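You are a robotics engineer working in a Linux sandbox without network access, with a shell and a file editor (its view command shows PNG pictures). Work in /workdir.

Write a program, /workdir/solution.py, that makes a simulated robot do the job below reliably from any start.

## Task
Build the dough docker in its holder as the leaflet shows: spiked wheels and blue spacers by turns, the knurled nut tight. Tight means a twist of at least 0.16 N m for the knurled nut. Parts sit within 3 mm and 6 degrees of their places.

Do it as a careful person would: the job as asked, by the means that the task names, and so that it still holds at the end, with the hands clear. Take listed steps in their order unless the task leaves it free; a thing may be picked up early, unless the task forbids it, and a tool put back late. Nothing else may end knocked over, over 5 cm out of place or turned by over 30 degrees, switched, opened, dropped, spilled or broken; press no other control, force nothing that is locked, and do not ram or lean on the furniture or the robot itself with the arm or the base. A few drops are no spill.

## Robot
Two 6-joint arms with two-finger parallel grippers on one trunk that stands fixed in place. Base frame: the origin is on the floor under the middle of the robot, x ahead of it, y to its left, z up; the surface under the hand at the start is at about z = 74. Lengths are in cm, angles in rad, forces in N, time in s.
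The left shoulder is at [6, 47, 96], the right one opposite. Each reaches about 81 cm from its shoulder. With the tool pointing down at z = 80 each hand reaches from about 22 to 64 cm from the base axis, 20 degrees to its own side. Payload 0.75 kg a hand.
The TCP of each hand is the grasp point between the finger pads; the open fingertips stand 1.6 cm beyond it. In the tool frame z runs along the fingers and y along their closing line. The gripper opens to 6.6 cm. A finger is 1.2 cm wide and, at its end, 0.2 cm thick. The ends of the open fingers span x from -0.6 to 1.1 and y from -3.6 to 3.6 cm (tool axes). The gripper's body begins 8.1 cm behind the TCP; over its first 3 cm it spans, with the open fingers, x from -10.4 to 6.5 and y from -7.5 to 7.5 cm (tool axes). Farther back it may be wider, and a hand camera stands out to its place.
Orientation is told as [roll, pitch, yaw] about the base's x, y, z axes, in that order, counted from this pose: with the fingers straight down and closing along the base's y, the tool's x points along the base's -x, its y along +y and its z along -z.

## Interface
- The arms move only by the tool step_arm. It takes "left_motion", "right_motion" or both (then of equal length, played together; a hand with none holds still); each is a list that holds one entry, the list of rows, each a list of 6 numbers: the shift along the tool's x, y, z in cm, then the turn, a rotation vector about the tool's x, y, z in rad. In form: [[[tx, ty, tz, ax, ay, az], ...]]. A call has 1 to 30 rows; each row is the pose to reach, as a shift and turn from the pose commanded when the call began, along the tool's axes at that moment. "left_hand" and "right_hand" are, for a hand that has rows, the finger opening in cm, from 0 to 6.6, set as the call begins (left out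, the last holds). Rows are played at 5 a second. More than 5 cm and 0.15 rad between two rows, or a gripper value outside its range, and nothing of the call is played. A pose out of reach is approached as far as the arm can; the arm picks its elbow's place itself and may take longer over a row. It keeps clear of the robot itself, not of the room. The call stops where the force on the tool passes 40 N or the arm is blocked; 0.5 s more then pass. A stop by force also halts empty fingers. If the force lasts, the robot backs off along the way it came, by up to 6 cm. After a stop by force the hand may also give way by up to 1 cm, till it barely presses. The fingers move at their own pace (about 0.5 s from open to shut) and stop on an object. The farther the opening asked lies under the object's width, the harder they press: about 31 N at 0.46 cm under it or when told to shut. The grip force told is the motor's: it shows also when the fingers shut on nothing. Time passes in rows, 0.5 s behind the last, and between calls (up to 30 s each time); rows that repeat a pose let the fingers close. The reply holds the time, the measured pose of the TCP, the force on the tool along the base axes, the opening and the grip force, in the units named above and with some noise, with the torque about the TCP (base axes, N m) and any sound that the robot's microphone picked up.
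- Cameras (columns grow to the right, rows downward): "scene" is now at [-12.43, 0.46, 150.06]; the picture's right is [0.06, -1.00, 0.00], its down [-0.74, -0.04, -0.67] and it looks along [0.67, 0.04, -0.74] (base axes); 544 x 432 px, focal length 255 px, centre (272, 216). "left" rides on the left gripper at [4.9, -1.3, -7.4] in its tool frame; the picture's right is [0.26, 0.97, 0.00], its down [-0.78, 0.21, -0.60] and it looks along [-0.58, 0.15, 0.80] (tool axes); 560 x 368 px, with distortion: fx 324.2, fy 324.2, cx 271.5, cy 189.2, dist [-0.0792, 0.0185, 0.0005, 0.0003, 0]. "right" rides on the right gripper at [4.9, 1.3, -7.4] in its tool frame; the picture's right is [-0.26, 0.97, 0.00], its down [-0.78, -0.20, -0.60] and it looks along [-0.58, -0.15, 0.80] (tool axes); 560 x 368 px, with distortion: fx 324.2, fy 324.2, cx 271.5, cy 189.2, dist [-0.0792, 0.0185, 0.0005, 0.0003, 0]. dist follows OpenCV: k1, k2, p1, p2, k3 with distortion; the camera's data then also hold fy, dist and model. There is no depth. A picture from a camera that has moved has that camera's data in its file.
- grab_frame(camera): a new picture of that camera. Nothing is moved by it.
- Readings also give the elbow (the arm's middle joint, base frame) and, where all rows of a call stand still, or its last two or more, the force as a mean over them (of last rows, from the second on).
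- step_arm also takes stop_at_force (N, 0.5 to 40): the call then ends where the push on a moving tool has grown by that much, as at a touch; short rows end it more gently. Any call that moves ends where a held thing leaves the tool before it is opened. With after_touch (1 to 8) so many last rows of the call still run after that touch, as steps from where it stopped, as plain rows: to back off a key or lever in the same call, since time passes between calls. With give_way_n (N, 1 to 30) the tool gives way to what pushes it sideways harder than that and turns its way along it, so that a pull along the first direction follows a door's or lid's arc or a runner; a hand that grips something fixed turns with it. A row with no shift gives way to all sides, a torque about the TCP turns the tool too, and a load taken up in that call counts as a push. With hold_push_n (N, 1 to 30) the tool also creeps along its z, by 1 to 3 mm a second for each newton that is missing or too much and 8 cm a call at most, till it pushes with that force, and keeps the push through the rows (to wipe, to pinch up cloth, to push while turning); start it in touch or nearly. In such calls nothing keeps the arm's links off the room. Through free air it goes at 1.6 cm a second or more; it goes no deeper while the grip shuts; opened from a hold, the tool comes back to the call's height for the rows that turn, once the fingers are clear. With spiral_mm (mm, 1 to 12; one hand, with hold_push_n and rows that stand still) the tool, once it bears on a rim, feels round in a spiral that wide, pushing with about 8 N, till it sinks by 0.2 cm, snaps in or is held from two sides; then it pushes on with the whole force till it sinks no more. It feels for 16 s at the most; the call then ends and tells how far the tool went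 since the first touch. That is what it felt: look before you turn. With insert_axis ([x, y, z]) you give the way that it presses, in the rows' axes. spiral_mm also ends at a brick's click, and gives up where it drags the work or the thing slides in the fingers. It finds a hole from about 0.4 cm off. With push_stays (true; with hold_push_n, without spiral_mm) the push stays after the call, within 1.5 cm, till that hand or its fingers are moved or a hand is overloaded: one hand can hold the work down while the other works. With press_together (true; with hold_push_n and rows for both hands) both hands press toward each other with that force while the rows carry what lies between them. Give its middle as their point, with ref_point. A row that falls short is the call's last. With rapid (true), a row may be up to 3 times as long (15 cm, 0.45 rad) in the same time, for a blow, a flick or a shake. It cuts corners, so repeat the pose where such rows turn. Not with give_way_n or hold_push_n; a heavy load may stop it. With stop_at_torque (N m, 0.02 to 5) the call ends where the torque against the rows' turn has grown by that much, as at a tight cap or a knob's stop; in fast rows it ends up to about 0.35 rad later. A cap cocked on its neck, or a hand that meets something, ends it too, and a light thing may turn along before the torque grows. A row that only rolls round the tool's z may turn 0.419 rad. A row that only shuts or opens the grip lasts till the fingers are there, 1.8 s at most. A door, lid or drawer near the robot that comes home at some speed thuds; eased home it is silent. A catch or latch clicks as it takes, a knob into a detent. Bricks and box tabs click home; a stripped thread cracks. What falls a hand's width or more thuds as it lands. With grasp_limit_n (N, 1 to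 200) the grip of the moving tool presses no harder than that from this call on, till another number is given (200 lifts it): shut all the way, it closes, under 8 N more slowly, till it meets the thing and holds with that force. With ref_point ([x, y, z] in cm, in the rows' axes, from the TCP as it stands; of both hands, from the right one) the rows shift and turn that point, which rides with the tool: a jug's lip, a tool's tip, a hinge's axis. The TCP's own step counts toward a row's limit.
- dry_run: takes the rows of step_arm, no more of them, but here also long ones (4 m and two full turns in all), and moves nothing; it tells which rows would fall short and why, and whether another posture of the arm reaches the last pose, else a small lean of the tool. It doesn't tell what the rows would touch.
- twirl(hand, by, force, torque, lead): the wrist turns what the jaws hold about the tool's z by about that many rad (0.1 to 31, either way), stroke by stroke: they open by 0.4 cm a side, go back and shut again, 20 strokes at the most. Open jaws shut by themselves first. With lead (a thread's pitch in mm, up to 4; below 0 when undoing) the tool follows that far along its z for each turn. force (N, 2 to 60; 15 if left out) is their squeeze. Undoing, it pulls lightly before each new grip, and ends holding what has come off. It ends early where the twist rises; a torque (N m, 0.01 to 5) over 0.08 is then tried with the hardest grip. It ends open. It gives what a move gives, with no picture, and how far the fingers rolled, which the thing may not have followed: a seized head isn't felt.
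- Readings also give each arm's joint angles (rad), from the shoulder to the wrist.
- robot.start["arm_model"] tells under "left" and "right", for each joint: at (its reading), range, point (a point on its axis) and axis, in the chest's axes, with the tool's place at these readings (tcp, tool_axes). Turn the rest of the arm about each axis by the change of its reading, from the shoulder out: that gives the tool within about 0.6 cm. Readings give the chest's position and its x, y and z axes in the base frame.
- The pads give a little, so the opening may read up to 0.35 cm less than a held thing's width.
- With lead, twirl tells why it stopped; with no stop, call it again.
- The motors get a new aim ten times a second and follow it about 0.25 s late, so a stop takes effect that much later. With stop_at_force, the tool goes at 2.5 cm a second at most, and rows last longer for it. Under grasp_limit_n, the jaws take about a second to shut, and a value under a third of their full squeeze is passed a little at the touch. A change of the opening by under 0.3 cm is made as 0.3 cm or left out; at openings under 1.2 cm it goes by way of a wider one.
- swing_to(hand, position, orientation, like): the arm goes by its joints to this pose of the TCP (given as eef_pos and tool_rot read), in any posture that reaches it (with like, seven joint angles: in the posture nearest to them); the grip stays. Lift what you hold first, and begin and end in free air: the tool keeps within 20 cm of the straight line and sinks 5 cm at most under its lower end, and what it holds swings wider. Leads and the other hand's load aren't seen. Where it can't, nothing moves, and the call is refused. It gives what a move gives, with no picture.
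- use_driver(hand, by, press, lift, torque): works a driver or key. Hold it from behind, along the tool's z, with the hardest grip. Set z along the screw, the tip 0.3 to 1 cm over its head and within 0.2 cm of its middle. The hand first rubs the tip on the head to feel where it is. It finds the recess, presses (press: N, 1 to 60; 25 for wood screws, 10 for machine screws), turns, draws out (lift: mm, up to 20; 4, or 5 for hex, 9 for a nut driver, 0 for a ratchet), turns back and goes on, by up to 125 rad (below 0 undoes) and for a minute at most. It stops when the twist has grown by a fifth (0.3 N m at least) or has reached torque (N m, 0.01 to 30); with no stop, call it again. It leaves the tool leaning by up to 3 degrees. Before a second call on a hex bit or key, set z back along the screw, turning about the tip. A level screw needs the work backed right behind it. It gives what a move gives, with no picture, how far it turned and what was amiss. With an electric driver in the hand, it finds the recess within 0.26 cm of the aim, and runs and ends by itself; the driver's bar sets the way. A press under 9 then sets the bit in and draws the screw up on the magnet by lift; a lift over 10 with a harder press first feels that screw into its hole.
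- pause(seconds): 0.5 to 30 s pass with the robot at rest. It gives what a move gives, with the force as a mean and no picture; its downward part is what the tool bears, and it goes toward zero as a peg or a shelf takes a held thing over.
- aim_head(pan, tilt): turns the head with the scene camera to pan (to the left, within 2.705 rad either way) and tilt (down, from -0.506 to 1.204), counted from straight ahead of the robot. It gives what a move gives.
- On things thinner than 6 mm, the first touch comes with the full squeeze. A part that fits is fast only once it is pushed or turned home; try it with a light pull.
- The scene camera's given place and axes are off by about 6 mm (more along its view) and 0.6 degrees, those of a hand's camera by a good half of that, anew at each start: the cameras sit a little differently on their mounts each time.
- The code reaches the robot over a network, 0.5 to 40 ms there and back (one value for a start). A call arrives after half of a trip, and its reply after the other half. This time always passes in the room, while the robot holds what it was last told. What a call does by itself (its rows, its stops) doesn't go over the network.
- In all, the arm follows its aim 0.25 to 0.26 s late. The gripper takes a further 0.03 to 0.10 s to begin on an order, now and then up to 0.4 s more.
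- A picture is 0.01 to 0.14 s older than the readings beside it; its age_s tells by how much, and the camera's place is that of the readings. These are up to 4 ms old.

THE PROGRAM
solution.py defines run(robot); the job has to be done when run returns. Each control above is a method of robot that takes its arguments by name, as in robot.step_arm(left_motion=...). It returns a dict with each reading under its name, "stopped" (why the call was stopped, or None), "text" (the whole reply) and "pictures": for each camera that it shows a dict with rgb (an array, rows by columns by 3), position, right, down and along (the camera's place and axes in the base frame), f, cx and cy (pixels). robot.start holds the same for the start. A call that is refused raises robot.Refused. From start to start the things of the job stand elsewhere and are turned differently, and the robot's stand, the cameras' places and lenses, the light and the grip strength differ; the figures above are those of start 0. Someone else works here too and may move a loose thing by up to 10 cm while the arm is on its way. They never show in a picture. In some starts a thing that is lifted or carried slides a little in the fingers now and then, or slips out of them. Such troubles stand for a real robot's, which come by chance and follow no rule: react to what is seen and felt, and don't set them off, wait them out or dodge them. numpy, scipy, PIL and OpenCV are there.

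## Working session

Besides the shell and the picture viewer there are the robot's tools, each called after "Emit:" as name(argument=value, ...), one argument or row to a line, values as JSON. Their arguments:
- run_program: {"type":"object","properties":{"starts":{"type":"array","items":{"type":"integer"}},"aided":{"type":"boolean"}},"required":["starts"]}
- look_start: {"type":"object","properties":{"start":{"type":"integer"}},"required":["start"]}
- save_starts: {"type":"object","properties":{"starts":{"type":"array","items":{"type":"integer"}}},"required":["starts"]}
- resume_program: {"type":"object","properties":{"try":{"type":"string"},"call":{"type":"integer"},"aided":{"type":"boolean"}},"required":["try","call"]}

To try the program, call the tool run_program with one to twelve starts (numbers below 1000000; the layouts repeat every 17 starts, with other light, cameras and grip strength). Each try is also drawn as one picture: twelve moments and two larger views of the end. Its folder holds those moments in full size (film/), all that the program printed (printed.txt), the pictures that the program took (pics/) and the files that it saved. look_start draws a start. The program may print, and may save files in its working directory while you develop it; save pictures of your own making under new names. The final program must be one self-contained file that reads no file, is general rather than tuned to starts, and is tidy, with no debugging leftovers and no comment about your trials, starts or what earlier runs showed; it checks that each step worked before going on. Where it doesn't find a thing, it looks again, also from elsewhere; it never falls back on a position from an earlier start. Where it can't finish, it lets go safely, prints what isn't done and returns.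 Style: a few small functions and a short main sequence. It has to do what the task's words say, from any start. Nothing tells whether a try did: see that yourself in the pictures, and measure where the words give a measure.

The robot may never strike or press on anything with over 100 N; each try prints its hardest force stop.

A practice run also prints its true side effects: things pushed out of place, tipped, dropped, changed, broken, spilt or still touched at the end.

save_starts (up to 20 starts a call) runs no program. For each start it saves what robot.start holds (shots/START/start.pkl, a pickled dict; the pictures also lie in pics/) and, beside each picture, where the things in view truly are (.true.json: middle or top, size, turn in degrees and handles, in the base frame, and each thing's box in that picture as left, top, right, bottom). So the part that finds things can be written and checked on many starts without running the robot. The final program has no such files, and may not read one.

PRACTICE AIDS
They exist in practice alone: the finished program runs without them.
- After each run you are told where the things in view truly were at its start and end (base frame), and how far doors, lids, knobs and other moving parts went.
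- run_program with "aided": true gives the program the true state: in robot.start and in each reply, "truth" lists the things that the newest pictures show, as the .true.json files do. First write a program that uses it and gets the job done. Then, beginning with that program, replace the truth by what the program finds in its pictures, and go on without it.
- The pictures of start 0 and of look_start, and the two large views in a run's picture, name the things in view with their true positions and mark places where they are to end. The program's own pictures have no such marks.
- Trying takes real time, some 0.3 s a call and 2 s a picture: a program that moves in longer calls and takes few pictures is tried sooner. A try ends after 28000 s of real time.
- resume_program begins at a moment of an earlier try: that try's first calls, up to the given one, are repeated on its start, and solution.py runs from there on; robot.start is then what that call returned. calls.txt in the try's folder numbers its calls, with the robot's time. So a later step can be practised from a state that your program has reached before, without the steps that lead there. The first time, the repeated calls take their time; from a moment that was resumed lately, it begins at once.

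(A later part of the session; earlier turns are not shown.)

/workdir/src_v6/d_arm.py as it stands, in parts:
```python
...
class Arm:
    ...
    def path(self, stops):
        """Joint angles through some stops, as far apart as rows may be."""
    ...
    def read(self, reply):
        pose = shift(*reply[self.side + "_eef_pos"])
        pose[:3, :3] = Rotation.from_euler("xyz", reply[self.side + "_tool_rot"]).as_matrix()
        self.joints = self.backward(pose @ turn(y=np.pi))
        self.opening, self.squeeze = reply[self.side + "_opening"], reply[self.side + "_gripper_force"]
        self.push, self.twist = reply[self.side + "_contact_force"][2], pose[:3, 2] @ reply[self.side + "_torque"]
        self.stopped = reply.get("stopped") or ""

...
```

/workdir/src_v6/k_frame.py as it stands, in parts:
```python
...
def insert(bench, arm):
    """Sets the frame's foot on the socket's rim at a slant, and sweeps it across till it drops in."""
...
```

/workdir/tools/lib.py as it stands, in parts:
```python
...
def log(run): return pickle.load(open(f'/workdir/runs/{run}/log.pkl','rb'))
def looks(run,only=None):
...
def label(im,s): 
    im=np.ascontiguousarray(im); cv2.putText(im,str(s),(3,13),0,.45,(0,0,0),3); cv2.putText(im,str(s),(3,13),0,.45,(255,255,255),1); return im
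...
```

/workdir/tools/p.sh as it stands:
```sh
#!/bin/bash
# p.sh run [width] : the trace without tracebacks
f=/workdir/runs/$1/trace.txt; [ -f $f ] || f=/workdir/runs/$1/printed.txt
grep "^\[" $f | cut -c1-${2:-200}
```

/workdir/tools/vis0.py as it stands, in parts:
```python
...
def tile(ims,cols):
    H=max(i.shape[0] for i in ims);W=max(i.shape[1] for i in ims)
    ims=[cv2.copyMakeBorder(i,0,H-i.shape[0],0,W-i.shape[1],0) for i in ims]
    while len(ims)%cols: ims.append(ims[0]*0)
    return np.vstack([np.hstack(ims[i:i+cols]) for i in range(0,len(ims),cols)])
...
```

```bash
cd /workdir && bash tools/p.sh 042_start44 200 | sed -n '18,75p'; ls runs/042_start44/pics | grep png | tail -32 | tr '\n' ' '
```

```text
[38 77s]   put_down [ 30.15 -22.83]
[38 77s]   plan_pull [-16.  14.   0.] [('wheel', array([38.95, 12.53])), ('spacer', array([ 28.33, -10.14]))]
[40 81s]   measure right lean -0.01 spacer 0 {2: 0.95, 14: 0.12} [27.98 -9.98 74.03] moved 0.4 true ([28.0, -10.1, 74.5], -92.0, 0)
[46 88s]   land [-0.01 -0.14  0.13] [-0.9, -2.6, 4.4] [(1.54, 1.0), (0.27, 1.0), (0.0, 3.5), (-0.01, 10.6)]
[47 89s]   shut_on 2.0 1.88 32.3
[53 98s]   land [-0.14  0.07 -0.04] [0.6, -0.5, -1.6] [(5.41, -2.1), (0.41, 1.0), (0.15, 1.3), (-0.02, 10.3)]
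[55 101s]   put_down [ 33.   -34.82]
[55 101s]   plan_pull [-16.  14.   0.] [('wheel', array([38.95, 12.53]))]
[58 111s]   measure left lean 0.01 wheel 0 {14: 1.0, 2: 0} [39.52 13.06 73.81] moved 0.8 true ([39.6, 12.9, 74.7], -141.0, 0)
[65 119s]   land [ 0.07  0.02 -0.06] [0.9, -1.3, 2.1] [(0.16, 0.8), (-0.02, 3.2), (-0.02, 5.7), (-0.03, 15.4)]
[66 121s]   shut_on 5.6 5.33 30.9
[68 125s]   !! step_arm stopped in row 3 (left hand): the held thing left the tool; the commanded pose is now the measured one []
[69 126s] SETBACK something slipped out of the left hand @ attempt>set_frame>bring_holder>move_part>put_down>travel>follow>play>play
[71 129s]   locate_holder [47.76 -9.63] 71.4 true ([47.6, -9.7, 79.4], 71.0, 0)
[73 135s]   learn_from_holder True {4: 0.85}
[73 135s]   calibrate right [47.8  -9.41] 71.5 true ([47.6, -9.7, 79.4], 71.0, 0)
[73 135s]   search True {'spacer': 4, 'frame': 1, 'wheel': 5, 'nut': 1}
[73 135s]   plan_pull [-16.  14.   0.] [('wheel', array([39.88, 13.05]))]
[76 146s]   measure left lean 0.01 wheel 0 {14: 0.99, 2: 0} [39.59 13.36 73.87] moved 0.4 true ([39.6, 13.3, 74.7], -128.0, 0)
[83 154s]   land [ 0.    0.12 -0.05] [-0.3, 1.3, 1.2] [(0.43, 1.8), (0.11, 1.0), (-0.02, 7.2), (-0.02, 9.2)]
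[84 156s]   shut_on 5.6 5.33 30.3
[91 165s]   land [-0.15 -0.26 -0.23] [-1.1, -0.4, -0.8] [(0.9, 2.1), (0.35, 0.9), (0.04, 0.1), (0.0, 3.8)]
[93 168s]   put_down [53.75 27.65]
[93 168s]   plan_pull [-16.  14.   0.] []
[93 168s] pull [-5.33  4.67  0.  ] [47.8  -9.41] 71.5 true ([47.6, -9.7, 79.4], 71.0, 0)
[103 184s]   land [-0.    0.01 -0.19] [1.0, -0.7, 0.1] [(0.54, 0.9), (0.22, 0.0), (0.0, 2.8), (-0.02, 7.4)]
[104 185s]   shut_on 3.6 3.58 31.9
[111 198s]   locate_holder [44.08 -6.3 ] 50.2 true ([43.8, -6.5, 79.4], 50.0, 0)
[113 203s]   learn_from_holder True {4: 0.88}
[113 203s]   calibrate right [43.84 -6.32] 50.5 true ([43.8, -6.5, 79.4], 50.0, 0)
[113 203s]   pull [43.84 -6.32] 50.5 true ([43.8, -6.5, 79.4], 50.0, 0)
[113 203s]   plan_pull [-10.  16.   0.] []
[113 203s] pull [-5.  8.  0.] [43.84 -6.32] 50.5 true ([43.8, -6.5, 79.4], 50.0, 0)
[122 218s]   land [ 0.   -0.08 -0.23] [1.5, 2.4, -0.4] [(0.51, 1.3), (0.21, 0.8), (0.0, 3.6), (0.0, 9.5)]
[123 219s]   shut_on 3.6 3.54 32.7
[131 235s]   locate_holder [40.1  -1.18] 21.9 true ([39.7, -1.3, 79.4], 22.0, 0)
[133 241s]   learn_from_holder True {4: 0.97}
[133 241s]   calibrate right [39.94 -1.06] 22.2 true ([39.7, -1.3, 79.4], 22.0, 0)
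[133 241s]   pull [39.94 -1.06] 22.2 true ([39.7, -1.3, 79.4], 22.0, 0)
[133 241s]   plan_pull [-2.  8.  0.] []
[133 241s] pull [-2.  8.  0.] [39.94 -1.06] 22.2 true ([39.7, -1.3, 79.4], 22.0, 0)
[135 251s] SETBACK the holder is not where it was @ attempt>set_frame>bring_holder>pull
[144 263s] SETBACK the holder is not to be seen @ attempt>recover>locate_holder
[152 269s] SETBACK the holder is not to be seen @ attempt>recover>locate_holder
[160 275s] SETBACK the holder is not to be seen @ attempt>recover>locate_holder
[168 281s] SETBACK the holder is not to be seen @ attempt>recover>locate_holder
[176 288s] SETBACK the holder is not to be seen @ attempt>recover>locate_holder
[176 288s] end; real 392 cpu 57
051_right.png 073_left.png 089_scene.png 091_right.png 095_left.png 118_right.png 135_scene.png 137_right.png 140_right.png 158_scene.png 160_right.png 163_right.png 165_scene.png 167_scene.png 169_scene.png 171_scene.png 173_scene.png 175_scene.png 177_scene.png 179_scene.png 181_scene.png 183_scene.png 185_scene.png 187_scene.png 189_scene.png 191_scene.png 193_scene.png 195_scene.png 197_scene.png 199_scene.png 201_scene.png 203_scene.png 
```

```bash
cd /workdir && bash tools/p.sh 042_start40 200 | sed -n '28,90p'
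```

```text
[73 139s]   shut_on 2.0 1.79 16.8
[81 150s]   land [ 0.24 -0.02  0.11] [1.9, 2.1, -2.2] [(0.1, 0.9), (-0.04, 0.7), (-0.2, 4.1), (-0.17, 7.8)]
[83 152s]   put_down [33.15 -5.16]
[83 152s]   plan_pull [-20.   4.   0.] []
[83 152s] pull [-6.67  1.33  0.  ] [59.57 -5.36] -99.6 true ([59.5, -5.9, 79.4], -100.0, 0)
[93 170s]   land [ 0.1  -0.19 -0.19] [5.9, -3.1, -1.3] [(0.43, 1.1), (0.04, 2.0), (0.05, 1.2), (-0.03, 2.0)]
[94 172s]   shut_on 3.6 3.53 21.9
[95 175s]   !! step_arm stopped in row 14 (left hand): the held thing left the tool; the commanded pose is now the measured one []
[99 181s]   locate_holder [55.57 -4.  ] -80.1 true ([55.5, -4.6, 79.4], -80.0, 0)
[101 187s]   learn_from_holder True {4: 0.94}
[101 187s]   calibrate left [55.55 -4.03] -80.1 true ([55.5, -4.6, 79.4], -80.0, 0)
[101 187s]   pull [55.55 -4.03] -80.1 true ([55.5, -4.6, 79.4], -80.0, 0)
[101 187s]   plan_pull [-12.   4.   0.] []
[101 187s] pull [-6.  2.  0.] [55.55 -4.03] -80.1 true ([55.5, -4.6, 79.4], -80.0, 0)
[111 210s]   land [ 0.2   0.09 -0.14] [5.1, 4.0, -2.2] [(0.46, 1.9), (0.2, 0.8), (0.08, 1.0), (-0.02, 2.8)]
[112 212s]   shut_on 3.6 3.57 21.6
[115 219s]   !! step_arm stopped in row 4 (right hand): the held thing left the tool; the commanded pose is now the measured one []
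[119 225s]   locate_holder [52.57 -4.13] -65.2 true ([52.5, -4.6, 79.4], -66.0, 0)
[121 230s]   learn_from_holder True {4: 0.94}
[121 230s]   calibrate right [52.52 -4.09] -65.0 true ([52.5, -4.6, 79.4], -66.0, 0)
[121 230s]   pull [52.52 -4.09] -65.0 true ([52.5, -4.6, 79.4], -66.0, 0)
[121 230s]   plan_pull [-8.  4.  0.] []
[121 230s] pull [-8.  4.  0.] [52.52 -4.09] -65.0 true ([52.5, -4.6, 79.4], -66.0, 0)
[131 254s]   land [ 0.23  0.03 -0.05] [3.7, -2.7, -1.3] [(0.35, 0.5), (-0.1, 2.0), (-0.1, 3.3), (-0.14, 5.8)]
[132 256s]   shut_on 3.6 3.53 22.3
[133 258s]   !! step_arm stopped in row 7 (left hand): the held thing left the tool; the commanded pose is now the measured one []
[137 264s]   locate_holder [50.71 -3.31] -58.9 true ([50.7, -3.8, 79.4], -59.0, 0)
[139 270s]   learn_from_holder True {4: 0.87}
[139 270s]   calibrate left [50.88 -3.24] -60.2 true ([50.7, -3.8, 79.4], -59.0, 0)
[139 270s]   pull [50.88 -3.24] -60.2 true ([50.7, -3.8, 79.4], -59.0, 0)
[139 270s]   plan_pull [-6.  4.  0.] []
[139 270s] pull [-6.  4.  0.] [50.88 -3.24] -60.2 true ([50.7, -3.8, 79.4], -59.0, 0)
[149 294s]   land [ 0.02  0.12 -0.2 ] [2.0, 3.4, -1.7] [(0.44, 0.5), (0.29, 0.4), (-0.01, 1.7), (-0.01, 3.1)]
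[150 296s]   shut_on 3.6 3.59 21.5
[158 316s]   locate_holder [46.6   0.56] -50.7 true ([46.4, 0.1, 79.4], -51.0, 0)
[160 321s]   learn_from_holder True {4: 0.98}
[160 321s]   calibrate right [46.45  0.56] -50.1 true ([46.4, 0.1, 79.4], -51.0, 0)
[160 321s]   pull [46.45  0.56] -50.1 true ([46.4, 0.1, 79.4], -51.0, 0)
[160 321s] == mark bring_holder
[162 327s]   measure right lean -0.02 frame 0 {8: 0.82, 2: 0.22} [ 60.4  -33.31  73.93] moved 0.0 true ([60.1, -34.6, 75.3], -102.0, 88)
[169 336s]   land [-0.09 -0.04 -0.26] [0.2, 0.4, -0.5] [(0.39, 2.1), (0.14, 0.9), (-0.01, 2.1), (-0.04, 8.1)]
[170 337s]   shut_on 2.6 2.41 21.4
[176 348s]   find_tip [33.34  9.05 98.49] off [-0.04 -0.02 -0.21] score 0.65
[182 354s]   land [-0.1   0.15 -0.11] [-1.8, 2.2, -0.2] [(2.52, 0.5), (1.72, 0.4), (0.33, 0.3), (-0.05, 1.4)]
[185 359s] SETBACK the fingers did not get hold @ attempt>set_frame>hand_over>take>shut_on
[188 365s]   locate_holder [46.51  0.55] -50.6 true ([46.4, 0.1, 79.4], -51.0, 0)
[190 371s]   learn_from_holder True {4: 0.94}
[190 371s]   calibrate left [46.41  0.58] -50.4 true ([46.4, 0.1, 79.4], -51.0, 0)
[190 371s]   search True {'nut': 1, 'wheel': 5, 'spacer': 4}
[190 371s] == mark bring_holder
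[197 391s]   find_tip [ 32.26   9.88 102.17] off [-0.26  0.18 -0.16] score 0.78
[203 398s]   land [-0.03  0.11  0.36] [1.0, -2.2, 0.4] [(2.38, 0.9), (1.2, 1.0), (0.25, 1.3), (0.01, 1.3)]
[206 402s] SETBACK the fingers did not get hold @ attempt>set_frame>hand_over>take>shut_on
[210 414s]   locate_holder [46.49  0.56] -50.6 true ([46.4, 0.1, 79.4], -51.0, 0)
[212 419s]   learn_from_holder True {4: 1.0}
[212 419s]   calibrate left [46.45  0.59] -50.2 true ([46.4, 0.1, 79.4], -51.0, 0)
[219 432s]   land [-0.    0.3  -0.36] [0.9, 0.1, -2.4] [(0.68, -1.6), (0.36, -0.6), (0.04, -0.8), (-0.01, 9.4)]
[221 435s]   put_down [ 39.   -40.69]
[221 435s]   search True {'nut': 1, 'wheel': 5, 'spacer': 4, 'frame': 1}
[221 435s] == mark bring_holder
[223 436s]   measure right lean 0.0 frame 0 {8: 0.76, 2: 0.49, 14: 0.29} [ 38.95 -40.7   73.99] moved 0.0 true ([38.2, -41.8, 75.3], -120.0, 88)
[230 446s]   land [ 0.02  0.04 -0.27] [1.4, 0.9, 2.6] [(0.55, 1.2), (0.23, 0.8), (0.01, 5.8), (-0.01, 18.3)]
[231 448s]   shut_on 2.6 2.41 19.4
```

```bash
cd /workdir && cat > tools/t42.py <<'E'
exec(open('/workdir/tools/lib.py').read())
for run in sorted(glob.glob('/workdir/runs/04[02]_*')):
    run=run.split('/')[-1]; D={}
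    for e in log(run):
        if e[0]=='call' and e[2]=='step_arm':
            for a in ('left','right'):
                o=e[3].get(a+'_hand')
                if o is not None and any(abs(o-w+.75)<.01 for w in (1,2,2.6,2.7,3.6,5.6)) and e[3].get('grasp_limit_n')!=25: D.setdefault(round(o+.75,1),[]).append((e[4][a+'_opening'],e[4][a+'_gripper_force']))
    print(run,*[f'| {w}: {np.median(D[w],axis=0)} min {np.min(D[w],axis=0)[1]:.0f}' for w in (1.0,2.0,2.6,5.6) if w in D])
E
python3 tools/t42.py; grep -n "^1[78][0-9] \|^2[01][0-9] " runs/042_start40/calls.txt | sed -n '1,5p' | cut -c1-200
```

```text
040_start13 | 1.0: [ 0.94 25.1 ] min 25 | 2.0: [ 1.82 33.3 ] min 33 | 2.6: [ 2.41 31.9 ] min 32 | 5.6: [ 5.34 28.4 ] min 25
040_start14 | 1.0: [ 0.95 18.2 ] min 18 | 2.0: [ 1.85 30.95] min 25 | 2.6: [ 2.48 30.9 ] min 31 | 5.6: [ 5.35 23.9 ] min 18
040_start15 | 1.0: [ 0.93 20.2 ] min 20 | 2.0: [ 1.82 32.65] min 0 | 2.6: [ 2.4 31.9] min 32 | 5.6: [ 5.33 32.  ] min 32
040_start18 | 1.0: [ 0.93 20.8 ] min 21 | 2.0: [ 1.78 27.9 ] min 0 | 2.6: [ 2.48 27.2 ] min 27 | 5.6: [ 5.34 27.25] min 27
040_start19 | 1.0: [ 0.93 24.5 ] min 24 | 2.0: [ 1.83 32.75] min 32 | 2.6: [ 2.41 32.4 ] min 32 | 5.6: [ 5.33 31.9 ] min 32
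040_start24 | 1.0: [ 0.93 24.8 ] min 25 | 2.0: [ 1.83 32.9 ] min 26 | 2.6: [ 2.4 32.4] min 32 | 5.6: [ 5.35 25.5 ] min 25
040_start28 | 1.0: [ 0.94 20.8 ] min 21 | 2.0: [ 1.85 29.2 ] min 26 | 2.6: [ 2.42 26.4 ] min 26 | 5.6: [ 5.37 21.6 ] min 19
040_start33 | 1.0: [ 0.94 24.  ] min 24 | 2.0: [ 1.78 33.2 ] min 33 | 2.6: [ 2.39 31.6 ] min 32 | 5.6: [ 5.34 31.6 ] min 31
040_start4 | 1.0: [ 0.92 21.2 ] min 21 | 2.0: [ 1.88 26.7 ] min 18 | 2.6: [ 2.48 23.8 ] min 24 | 5.6: [ 5.35 16.  ] min 16
040_start5 | 1.0: [ 0.96 16.7 ] min 17 | 2.0: [ 1.85 20.7 ] min 20 | 2.6: [ 2.5 20.3] min 20 | 5.6: [ 5.38 16.6 ] min 16
040_start8 | 1.0: [ 0.93 25.3 ] min 25 | 2.0: [ 1.86 32.9 ] min 32 | 2.6: [ 2.39 32.1 ] min 32 | 5.6: [ 5.35 30.  ] min 26
040_start9 | 1.0: [ 0.95 21.5 ] min 22 | 2.0: [ 1.88 28.85] min 29 | 2.6: [ 2.51 27.8 ] min 28 | 5.6: [ 5.36 22.8 ] min 23
042_start34 | 1.0: [ 0.96 17.1 ] min 17 | 2.0: [ 1.88 22.05] min 22 | 2.6: [ 2.4 21.8] min 22 | 5.6: [ 5.36 17.45] min 17
042_start35 | 1.0: [ 0.95 15.8 ] min 16 | 2.0: [ 1.88 20.9 ] min 17 | 2.6: [ 2.49 20.6 ] min 21 | 5.6: [ 5.38 13.7 ] min 12
042_start36 | 1.0: [ 0.93 24.2 ] min 24 | 2.0: [ 1.88 32.95] min 32 | 2.6: [ 2.46 32.55] min 32 | 5.6: [ 5.34 25.5 ] min 25
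042_start37 | 1.0: [ 0.92 20.6 ] min 21 | 2.0: [ 1.86 26.95] min 27 | 2.6: [ 2.42 26.4 ] min 26 | 5.6: [ 5.33 26.05] min 0
042_start39 | 1.0: [ 0.94 15.7 ] min 16 | 2.0: [ 1.87 21.1 ] min 21 | 2.6: [ 2.51 20.55] min 20 | 5.6: [ 5.35 20.2 ] min 20
042_start40 | 1.0: [ 0.95 14.4 ] min 14 | 2.0: [ 1.84 21.9 ] min 17 | 2.6: [ 2.41 19.35] min 19
042_start41 | 1.0: [ 0.91 24.2 ] min 24 | 2.0: [ 1.82 32.9 ] min 33 | 2.6: [ 2.43 32.1 ] min 32 | 5.6: [ 5.36 25.3 ] min 0
042_start44 | 2.0: [ 1.88 32.15] min 32 | 5.6: [ 5.33 30.6 ] min 30
042_start45 | 1.0: [ 0.93 24.2 ] min 24 | 2.0: [ 1.86 32.9 ] min 27 | 2.6: [ 2.4 32.4] min 32 | 5.6: [ 5.34 25.5 ] min 0
042_start46 | 1.0: [ 0.94 19.5 ] min 20 | 2.0: [ 1.84 26.1 ] min 25 | 2.6: [ 2.42 25.9 ] min 26 | 5.6: [ 5.36 22.7 ] min 18
042_start49 | 1.0: [ 0.92 23.9 ] min 24 | 2.0: [ 1.88 33.2 ] min 33 | 2.6: [ 2.41 32.2 ] min 32 | 5.6: [ 5.35 31.9 ] min 32
042_start50 | 1.0: [ 0.94 20.5 ] min 20 | 2.0: [ 1.89 31.8 ] min 25 | 2.6: [ 2.42 25.4 ] min 25 | 5.6: [ 5.34 19.2 ] min 19
170:170 337.4 s step_arm
171:171 339.0 s step_arm
172:172 343.3 s step_arm
173:173 346.1 s step_arm
174:174 346.1 s grab_frame
```

```bash
cd /workdir && python3 - <<'E'
import cv2,numpy as np
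import sys; sys.path.insert(0,'tools')
from vis0 import tile
ims=[cv2.imread(f'runs/042_start44/pics/{n}.png') for n in ('158_scene','163_right','165_scene','167_scene','169_scene','171_scene')]
cv2.imwrite('v/a.png',tile(ims,3))
E
```

```text
(no output)
```

View /workdir/v/a.png

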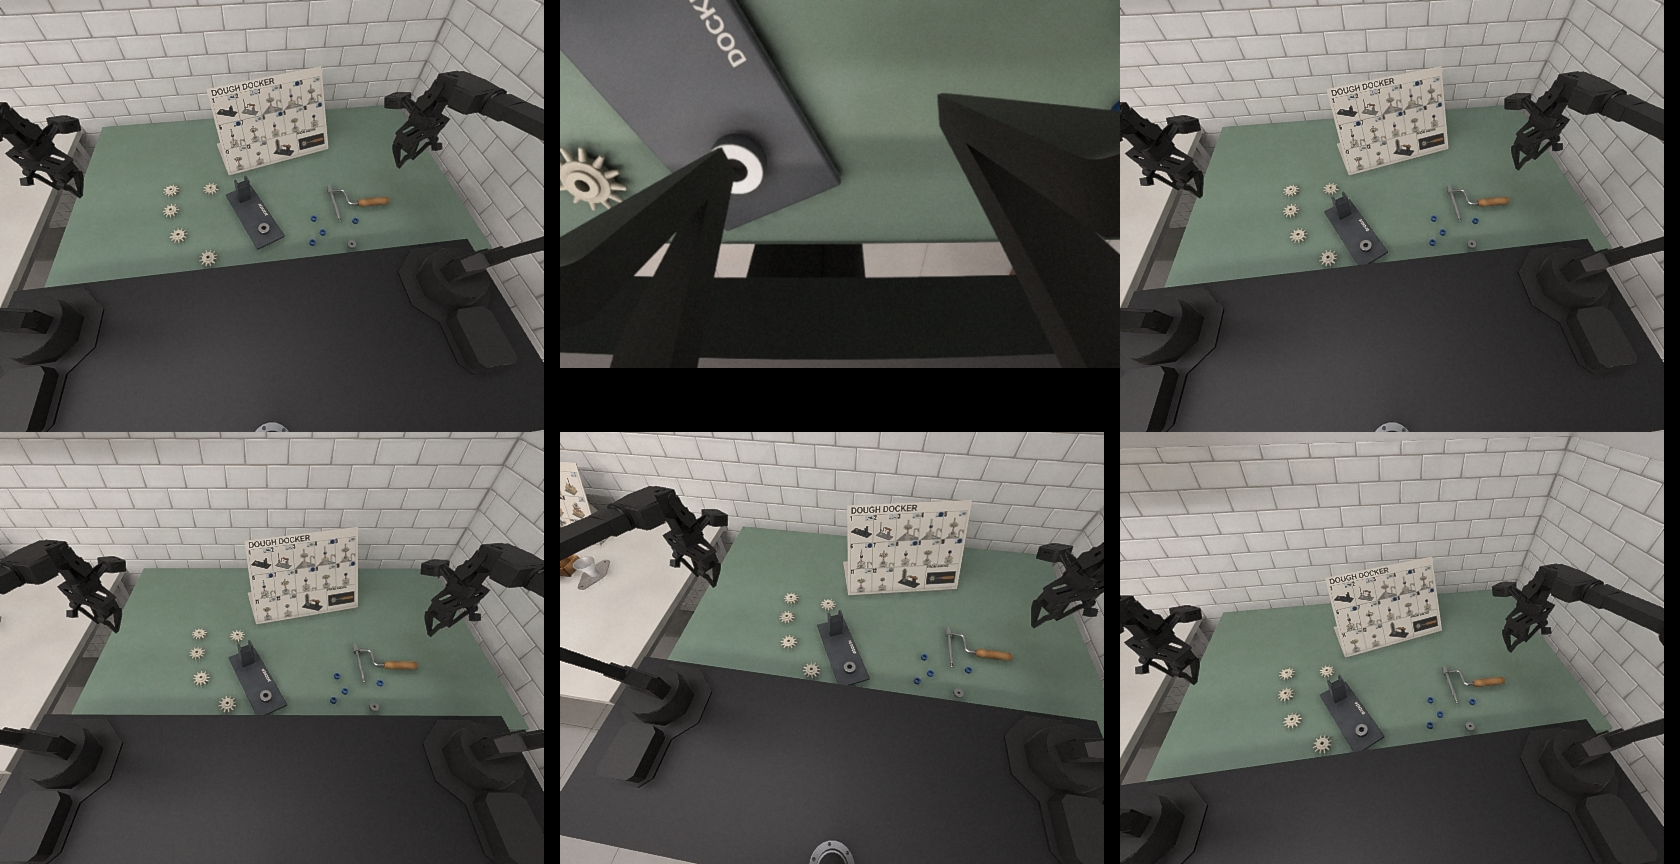

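```bash
cd /workdir && bash tools/p.sh 042_start35 220 | grep -vE "land|learn_from|settle|locate_holder|calibrate" | sed -n '1,75p'
```

```text
[0 0s] plan {9: 1, 1: 1, 3: 3}
[24 58s]   search True {'wheel': 5, 'frame': 1, 'spacer': 4, 'nut': 1}
[24 58s] == mark find the things
[24 58s]   plan_pull [-4. 14.  0.] [('wheel', array([34.9 , 15.79]))]
[26 65s]   measure left lean 0.0 wheel 0 {14: 0.99, 2: 0.19} [35.   15.81 73.93] moved 0.1 true ([35.1, 15.6, 74.7], 93.0, 0)
[35 76s] SETBACK the fingers did not get hold @ attempt>set_frame>bring_holder>move_part>pick>take>shut_on
[157 349s]   search False {'wheel': 4, 'frame': 1, 'spacer': 4, 'nut': 1}
[157 349s]   plan_pull [-4. 14.  0.] []
[157 349s] pull [-2.  7.  0.] [38.87 -4.46] 100.4 true ([38.9, -4.6, 79.4], 100.0, 0)
[167 366s]   shut_on 3.6 3.53 20.6
[176 385s]   pull [37.23  1.83] 100.9 true ([37.3, 1.7, 79.4], 101.0, 0)
[176 385s]   plan_pull [-2.  8.  0.] []
[176 385s] pull [-2.  8.  0.] [37.23  1.83] 100.9 true ([37.3, 1.7, 79.4], 101.0, 0)
[186 406s]   shut_on 3.6 3.53 20.8
[187 410s]   !! step_arm stopped in row 15 (right hand): the held thing left the tool; the commanded pose is now the measured one []
[193 422s]   pull [37.45  4.96] 105.4 true ([37.5, 4.8, 79.4], 105.0, 0)
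[193 422s]   plan_pull [-4.  4.  0.] []
[193 422s] pull [-4.  4.  0.] [37.45  4.96] 105.4 true ([37.5, 4.8, 79.4], 105.0, 0)
[203 445s]   shut_on 3.6 3.58 21.1
[212 464s]   pull [34.65  8.88] 96.9 true ([34.8, 8.7, 79.4], 97.0, 0)
[212 464s] == mark bring_holder
[214 469s]   measure right lean 0.22 frame 0 {8: 0.82, 2: 0.41, 14: 0.15} [ 34.71 -35.13  73.89] moved 0.0 true ([34.9, -36.1, 75.3], -81.0, 88)
[221 479s]   shut_on 2.6 2.49 20.6
[227 493s]   find_tip [ 33.7    9.09 103.28] off [-0.14  0.1   0.  ] score 0.69
[234 502s]   shut_on 1.0 0.95 15.8
[237 506s]   hand_over 0.22 [29.3  17.06 95.28] ([29.7, 16.6, 94.9], 120.0, 3)
[237 506s] == mark hand_over
[241 517s]   sight_frame {4: 0.96, 8: 0.82} [ 4.13  2.23 10.6  -0.31  2.71  1.55] in hand [ 0.1  -0.03 -0.05 -0.03  2.58  0.51] seat [35.6   1.32 91.12] ([31.9, 14.2, 93.3], 98.0, 3)
[243 520s]   sight_frame {4: 0.92, 8: 0.87} [ 3.04  0.25  4.57  0.63 -0.16 -0.78] in hand [ 0.11 -0.04 -0.04  0.04  2.66  0.51] seat [35.52  1.41 91.32] ([34.3, 13.1, 88.0], 96.0, 1)
[250 530s]   sight_frame {4: 0.88, 8: 0.71} [ 0.48  0.15 -0.37 -1.39 -1.47 -1.52] in hand [ 0.05  0.27 -0.57 -1.6   1.45 -0.81] seat [35.51  1.41 91.08] ([34.6, 10.2, 83.2], 96.0, 1)
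[250 530s]   is_seated True None
[256 537s]   find_tip [35.52  1.5  91.18] off [-0.03  0.07 -0.02] score 0.75
[256 537s] == mark set the frame in the holder
[258 539s]   tops_stack True ([27.7, 5.2, 74.5], -3.0, 0) ([34.7, 10.2, 83.2], 97.0, 0)
[258 539s] == mark put on wheel 1
[261 548s]   measure right lean 0.46 spacer 0 {2: 0.9} [ 26.92 -14.17  73.86] moved 0.1 true ([27.0, -14.2, 74.5], -119.0, 0)
[268 556s]   shut_on 2.0 1.88 20.9
[273 564s]   find_tip [35.6   1.38 90.93] off [ 0.05 -0.06 -0.27] score 0.63
[273 564s]   aim_at_tip right 0.44 {2: 0.86} [-0.04  0.01  1.76] ([31.0, -0.9, 94.5], 129.0, 1) ([34.7, 10.2, 83.2], 97.0, 0)
[280 572s]     sink 0.27 [0.15 0.06 0.27] [0.5, 1.1, 1.3] 
[281 573s]     sink 0.1 [-0.03  0.05  0.1 ] [-0.4, -1.7, -0.3] 
[281 573s]   way_upright -0.04 0.04
[282 574s]     sink 0.38 [0.18 0.07 0.38] [-0.3, -0.1, 1.1] 
[283 576s]     sink 0.35 [0.18 0.07 0.35] [0.1, 0.4, 1.0] 
[287 580s]   tops_stack True ([35.7, 1.3, 79.1], 128.0, 1) ([34.7, 10.2, 83.2], 97.0, 1)
[287 580s] == mark put on spacer 1
[290 588s]   measure left lean 0.45 wheel 0 {14: 0.99} [43.65 35.39 73.91] moved 0.2 true ([44.0, 35.1, 74.7], 46.0, 0)
[298 597s]   shut_on 5.6 5.38 16.5
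[303 603s]   find_tip [35.79  1.56 91.17] off [ 0.24  0.12 -0.03] score 0.76
[303 603s]   aim_at_tip left 0.45 {14: 0.86} [-0.01  0.    1.81] ([32.7, -2.5, 95.2], -60.0, 1) ([34.7, 10.2, 83.2], 97.0, 1)
[304 605s] INJECT wheel 3 [34.08  0.3  94.87]
[307 607s]   lies ([35.7, 1.3, 79.1], 128.0, 2) holder ([34.8, 8.7, 79.4], 97.0, 0)
[307 607s] SETBACK something slipped out of the left hand @ attempt>thread_part>guide_down>slip_on>slide>follow>play>play
[311 616s]   search True {'nut': 1, 'spacer': 3, 'wheel': 4}
[313 619s]   measure left lean 0.45 wheel 0 {14: 0.98, 2: 0} [44.67 17.78 73.96] moved 0.2 true ([44.9, 17.5, 74.7], 101.0, 0)
[323 631s] SETBACK the fingers did not get hold @ attempt>thread_part>fetch>pick>take>shut_on
[327 637s]   search True {'spacer': 3, 'wheel': 4, 'nut': 1}
[330 644s]   measure right lean 0.44 wheel 0 {14: 1.0, 2: 0.12} [33.19 -8.81 73.88] moved 0.1 true ([33.3, -8.8, 74.7], -49.0, 180)
[338 652s]   shut_on 5.6 5.38 16.5
[343 658s]   find_tip [35.99  1.43 91.03] off [ 0.47  0.01 -0.17] score 0.64
[343 658s]   aim_at_tip right 0.45 {14: 0.81} [-0.02 -0.01  1.85] ([30.9, -0.6, 95.3], -105.0, 179) ([34.7, 10.2, 83.2], 98.0, 2)
[350 665s]     sink 0.29 [0.18 0.   0.29] [0.3, 0.5, 2.2] 
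[351 666s]     sink 0.25 [0.22 0.05 0.25] [0.7, -0.5, 1.5] 
[351 666s]   way_upright -0.47 0.45
[352 668s]     sink 0.37 [0.24 0.01 0.37] [0.3, -0.6, 1.2] 
[353 669s]     sink 0.39 [0.15 0.05 0.39] [1.0, 0.1, 0.4] 
[357 674s]   tops_stack True ([35.6, 1.3, 80.3], -105.0, 180) ([34.6, 10.2, 83.2], 97.0, 0)
[357 674s] == mark put on wheel 2
[359 678s]   measure right lean 0.46 spacer 0 {2: 0.83, 14: 0.09} [28.16 -6.21 73.73] moved 0.2 true ([28.2, -6.2, 74.5], -13.0, 0)
[366 686s]   shut_on 2.0 1.79 17.0
[371 692s]   find_tip [35.53  1.38 90.93] off [ 0.02 -0.04 -0.27] score 0.66
[371 692s]   aim_at_tip right 0.44 {2: 0.9} [-0.11  0.01  1.73] ([31.2, -1.1, 94.2], -21.0, 1) ([34.6, 10.2, 83.2], 97.0, 0)
[376 698s]     sink 0.05 [0.1  0.12 0.05] [0.1, 0.0, 1.0] 
[377 698s]     sink 0.02 [0.13 0.1  0.02] [0.8, 0.9, 1.1] 
[377 698s]   way_upright -0.01 0.0
```

```bash
cd /workdir && python3 - <<'E'
exec(open('/workdir/tools/lib.py').read())
run='042_start35'; V=looks(run,range(26,330)); ims=[]
for n,v in list(V.items())[:60]:
    print(n,[ (t['centre'],t['tilt']) for t in v.truth if 'spiked' in t['name']])
    if n<50: ims.append(label(v.picture['rgb'][::-1,::-1,::-1],n))
cv2.imwrite('v/a.png',tile(ims,3))
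E
```

```text
26 [([22.4, 12.4, 74.7], 0), ([22.5, 23.7, 74.7], 0), ([35.1, 15.6, 74.7], 0), ([44.0, 35.1, 74.7], 0), ([44.9, 17.5, 74.7], 0)]
39 [([22.4, 12.4, 74.7], 0), ([22.5, 23.7, 74.7], 0), ([33.6, 41.0, 100.2], 1), ([44.0, 35.1, 74.7], 0), ([44.9, 17.5, 74.7], 0)]
41 [([22.4, 12.4, 74.7], 0), ([22.5, 23.7, 74.7], 0), ([33.5, 41.0, 100.2], 1), ([44.0, 35.1, 74.7], 0), ([44.9, 17.5, 74.7], 0)]
44 [([22.4, 12.4, 74.7], 0), ([22.5, 23.7, 74.7], 0), ([23.3, 23.0, 93.8], 6), ([44.0, 35.1, 74.7], 0), ([44.9, 17.5, 74.7], 0)]
47 [([22.4, 12.4, 74.7], 0), ([22.5, 23.7, 74.7], 0), ([33.6, 41.2, 99.7], 2), ([44.0, 35.1, 74.7], 0), ([44.9, 17.5, 74.7], 0)]
49 [([22.4, 12.4, 74.7], 0), ([22.5, 23.7, 74.7], 0), ([33.6, 41.2, 99.8], 2), ([44.0, 35.1, 74.7], 0), ([44.9, 17.5, 74.7], 0)]
52 [([22.4, 12.4, 74.7], 0), ([22.5, 23.7, 74.7], 0), ([24.9, 34.4, 93.7], 39), ([44.0, 35.1, 74.7], 0), ([44.9, 17.5, 74.7], 0)]
55 [([22.4, 12.4, 74.7], 0), ([22.5, 23.7, 74.7], 0), ([33.5, 41.4, 99.7], 2), ([44.0, 35.1, 74.7], 0), ([44.9, 17.5, 74.7], 0)]
57 [([22.4, 12.4, 74.7], 0), ([22.5, 23.7, 74.7], 0), ([33.5, 41.4, 99.7], 2), ([44.0, 35.1, 74.7], 0), ([44.9, 17.5, 74.7], 0)]
60 [([22.4, 12.4, 74.7], 0), ([22.5, 23.7, 74.7], 0), ([25.0, 44.7, 93.7], 39), ([44.0, 35.1, 74.7], 0), ([44.9, 17.5, 74.7], 0)]
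62 [([22.4, 12.4, 74.7], 0), ([22.5, 23.7, 74.7], 0), ([24.0, 27.6, 93.5], 40), ([44.0, 35.1, 74.7], 0), ([44.9, 17.5, 74.7], 0)]
64 [([22.4, 12.4, 74.7], 0), ([22.5, 23.7, 74.7], 0), ([40.3, 3.8, 94.1], 22), ([44.0, 35.1, 74.7], 0), ([44.9, 17.5, 74.7], 0)]
67 [([22.4, 12.4, 74.7], 0), ([22.5, 23.6, 74.7], 0), ([25.7, 27.5, 74.7], 0), ([44.0, 35.1, 74.7], 0), ([44.9, 17.5, 74.7], 0)]
70 [([22.4, 12.4, 74.7], 0), ([22.5, 23.6, 74.7], 0), ([25.7, 27.5, 74.7], 0), ([44.0, 35.1, 74.7], 0), ([44.9, 17.5, 74.7], 0)]
72 [([22.4, 12.4, 74.7], 0), ([22.5, 23.6, 74.7], 0), ([25.7, 27.5, 74.7], 0), ([44.0, 35.1, 74.7], 0), ([44.9, 17.5, 74.7], 0)]
74 [([22.4, 12.4, 74.7], 0), ([22.5, 23.6, 74.7], 0), ([25.7, 27.5, 74.7], 0), ([44.0, 35.1, 74.7], 0), ([44.9, 17.5, 74.7], 0)]
76 [([22.4, 12.4, 74.7], 0), ([22.5, 23.6, 74.7], 0), ([25.7, 27.5, 74.7], 0), ([44.0, 35.1, 74.7], 0), ([44.9, 17.5, 74.7], 0)]
79 [([22.4, 12.4, 74.7], 0), ([22.5, 23.6, 74.7], 0), ([25.7, 27.5, 74.7], 0), ([44.0, 35.1, 74.7], 0), ([44.9, 17.5, 74.7], 0)]
81 [([22.4, 12.4, 74.7], 0), ([22.5, 23.6, 74.7], 0), ([25.7, 27.5, 74.7], 0), ([44.0, 35.1, 74.7], 0), ([44.9, 17.5, 74.7], 0)]
84 [([22.4, 12.4, 74.7], 0), ([22.5, 23.6, 74.7], 0), ([25.7, 27.5, 74.7], 0), ([44.0, 35.1, 74.7], 0), ([44.9, 17.5, 74.7], 0)]
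87 [([22.4, 12.4, 74.7], 0), ([22.5, 23.6, 74.7], 0), ([25.7, 27.5, 74.7], 0), ([44.0, 35.1, 74.7], 0), ([44.9, 17.5, 74.7], 0)]
90 [([22.4, 12.4, 74.7], 0), ([22.5, 23.6, 74.7], 0), ([25.7, 27.5, 74.7], 0), ([44.0, 35.1, 74.7], 0), ([44.9, 17.5, 74.7], 0)]
93 [([22.4, 12.4, 74.7], 0), ([22.5, 23.6, 74.7], 0), ([25.7, 27.5, 74.7], 0), ([44.0, 35.1, 74.7], 0), ([44.9, 17.5, 74.7], 0)]
95 [([22.4, 12.4, 74.7], 0), ([22.5, 23.6, 74.7], 0), ([25.7, 27.5, 74.7], 0), ([44.0, 35.1, 74.7], 0), ([44.9, 17.5, 74.7], 0)]
98 [([22.4, 12.4, 74.7], 0), ([22.5, 23.6, 74.7], 0), ([25.7, 27.5, 74.7], 0), ([44.0, 35.1, 74.7], 0), ([44.9, 17.5, 74.7], 0)]
100 [([22.4, 12.4, 74.7], 0), ([22.5, 23.6, 74.7], 0), ([25.7, 27.5, 74.7], 0), ([44.0, 35.1, 74.7], 0), ([44.9, 17.5, 74.7], 0)]
103 [([22.4, 12.4, 74.7], 0), ([22.5, 23.6, 74.7], 0), ([25.7, 27.5, 74.7], 0), ([44.0, 35.1, 74.7], 0), ([44.9, 17.5, 74.7], 0)]
105 [([22.4, 12.4, 74.7], 0), ([22.5, 23.6, 74.7], 0), ([25.7, 27.5, 74.7], 0), ([44.0, 35.1, 74.7], 0), ([44.9, 17.5, 74.7], 0)]
107 [([22.4, 12.4, 74.7], 0), ([22.5, 23.6, 74.7], 0), ([25.7, 27.5, 74.7], 0), ([44.0, 35.1, 74.7], 0), ([44.9, 17.5, 74.7], 0)]
110 [([22.4, 12.4, 74.7], 0), ([22.5, 23.6, 74.7], 0), ([25.7, 27.5, 74.7], 0), ([44.0, 35.1, 74.7], 0), ([44.9, 17.5, 74.7], 0)]
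112 [([22.4, 12.4, 74.7], 0), ([22.5, 23.6, 74.7], 0), ([25.7, 27.5, 74.7], 0), ([44.0, 35.1, 74.7], 0), ([44.9, 17.5, 74.7], 0)]
115 [([22.4, 12.4, 74.7], 0), ([22.5, 23.6, 74.7], 0), ([25.7, 27.5, 74.7], 0), ([44.0, 35.1, 74.7], 0), ([44.9, 17.5, 74.7], 0)]
117 [([22.4, 12.4, 74.7], 0), ([22.5, 23.6, 74.7], 0), ([25.7, 27.5, 74.7], 0), ([44.0, 35.1, 74.7], 0), ([44.9, 17.5, 74.7], 0)]
119 [([22.4, 12.4, 74.7], 0), ([22.5, 23.6, 74.7], 0), ([25.7, 27.5, 74.7], 0), ([44.0, 35.1, 74.7], 0), ([44.9, 17.5, 74.7], 0)]
122 [([22.4, 12.4, 74.7], 0), ([22.5, 23.6, 74.7], 0), ([25.7, 27.5, 74.7], 0), ([44.0, 35.1, 74.7], 0), ([44.9, 17.5, 74.7], 0)]
124 [([22.4, 12.4, 74.7], 0), ([22.5, 23.6, 74.7], 0), ([25.7, 27.5, 74.7], 0), ([44.0, 35.1, 74.7], 0), ([44.9, 17.5, 74.7], 0)]
126 [([22.4, 12.4, 74.7], 0), ([22.5, 23.6, 74.7], 0), ([25.7, 27.5, 74.7], 0), ([44.0, 35.1, 74.7], 0), ([44.9, 17.5, 74.7], 0)]
129 [([22.4, 12.4, 74.7], 0), ([22.5, 23.6, 74.7], 0), ([25.7, 27.5, 74.7], 0), ([44.0, 35.1, 74.7], 0), ([44.9, 17.5, 74.7], 0)]
131 [([22.4, 12.4, 74.7], 0), ([22.5, 23.6, 74.7], 0), ([25.7, 27.5, 74.7], 0), ([44.0, 35.1, 74.7], 0), ([44.9, 17.5, 74.7], 0)]
134 [([22.4, 12.4, 74.7], 0), ([22.5, 23.6, 74.7], 0), ([25.7, 27.5, 74.7], 0), ([44.0, 35.1, 74.7], 0), ([44.9, 17.5, 74.7], 0)]
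136 [([22.4, 12.4, 74.7], 0), ([22.5, 23.6, 74.7], 0), ([25.7, 27.5, 74.7], 0), ([44.0, 35.1, 74.7], 0), ([44.9, 17.5, 74.7], 0)]
139 [([22.4, 12.4, 74.7], 0), ([22.5, 23.6, 74.7], 0), ([25.7, 27.5, 74.7], 0), ([44.0, 35.1, 74.7], 0), ([44.9, 17.5, 74.7], 0)]
142 [([22.4, 12.4, 74.7], 0), ([22.5, 23.6, 74.7], 0), ([25.7, 27.5, 74.7], 0), ([44.0, 35.1, 74.7], 0), ([44.9, 17.5, 74.7], 0)]
145 [([22.4, 12.4, 74.7], 0), ([22.5, 23.6, 74.7], 0), ([25.7, 27.5, 74.7], 0), ([44.0, 35.1, 74.7], 0), ([44.9, 17.5, 74.7], 0)]
147 [([22.4, 12.4, 74.7], 0), ([22.5, 23.6, 74.7], 0), ([25.7, 27.5, 74.7], 0), ([44.0, 35.1, 74.7], 0), ([44.9, 17.5, 74.7], 0)]
149 [([22.4, 12.4, 74.7], 0), ([22.5, 23.6, 74.7], 0), ([25.7, 27.5, 74.7], 0), ([44.0, 35.1, 74.7], 0), ([44.9, 17.5, 74.7], 0)]
152 [([22.4, 12.4, 74.7], 0), ([22.5, 23.6, 74.7], 0), ([25.7, 27.5, 74.7], 0), ([44.0, 35.1, 74.7], 0), ([44.9, 17.5, 74.7], 0)]
154 [([22.4, 12.4, 74.7], 0), ([22.5, 23.6, 74.7], 0), ([25.7, 27.5, 74.7], 0), ([44.0, 35.1, 74.7], 0), ([44.9, 17.5, 74.7], 0)]
157 [([22.4, 12.4, 74.7], 0), ([22.5, 23.6, 74.7], 0), ([25.7, 27.5, 74.7], 0), ([44.0, 35.1, 74.7], 0), ([44.9, 17.5, 74.7], 0)]
159 [([22.4, 12.4, 74.7], 0), ([22.5, 23.6, 74.7], 0), ([25.7, 27.5, 74.7], 0), ([44.0, 35.1, 74.7], 0), ([44.9, 17.5, 74.7], 0)]
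176 [([22.4, 12.4, 74.7], 0), ([22.5, 23.6, 74.7], 0), ([25.7, 27.5, 74.7], 0), ([44.0, 35.1, 74.7], 0), ([44.9, 17.5, 74.7], 0)]
178 [([22.4, 12.4, 74.7], 0), ([22.5, 23.6, 74.7], 0), ([25.7, 27.5, 74.7], 0), ([44.0, 35.1, 74.7], 0), ([44.9, 17.5, 74.7], 0)]
193 [([22.4, 12.4, 74.7], 0), ([22.5, 23.6, 74.7], 0), ([25.7, 27.5, 74.7], 0), ([44.0, 35.1, 74.7], 0), ([44.9, 17.5, 74.7], 0)]
195 [([22.4, 12.4, 74.7], 0), ([22.5, 23.6, 74.7], 0), ([25.7, 27.5, 74.7], 0), ([44.0, 35.1, 74.7], 0), ([44.9, 17.5, 74.7], 0)]
212 [([22.4, 12.4, 74.7], 0), ([22.5, 23.6, 74.7], 0), ([25.7, 27.5, 74.7], 0), ([44.0, 35.1, 74.7], 0), ([44.9, 17.5, 74.7], 0)]
214 [([22.4, 12.4, 74.7], 0), ([22.5, 23.6, 74.7], 0), ([25.7, 27.5, 74.7], 0), ([44.0, 35.1, 74.7], 0), ([44.9, 17.5, 74.7], 0)]
225 [([22.4, 12.4, 74.7], 0), ([22.5, 23.6, 74.7], 0), ([25.7, 27.5, 74.7], 0), ([44.0, 35.1, 74.7], 0), ([44.9, 17.5, 74.7], 0)]
227 [([22.4, 12.4, 74.7], 0), ([22.5, 23.6, 74.7], 0), ([25.7, 27.5, 74.7], 0), ([44.0, 35.1, 74.7], 0), ([44.9, 17.5, 74.7], 0)]
241 [([22.4, 12.4, 74.7], 0), ([22.5, 23.6, 74.7], 0), ([25.7, 27.5, 74.7], 0), ([44.0, 35.1, 74.7], 0), ([44.9, 17.5, 74.7], 0)]
243 [([22.4, 12.4, 74.7], 0), ([22.5, 23.6, 74.7], 0), ([25.7, 27.5, 74.7], 0), ([44.0, 35.1, 74.7], 0), ([44.9, 17.5, 74.7], 0)]
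```

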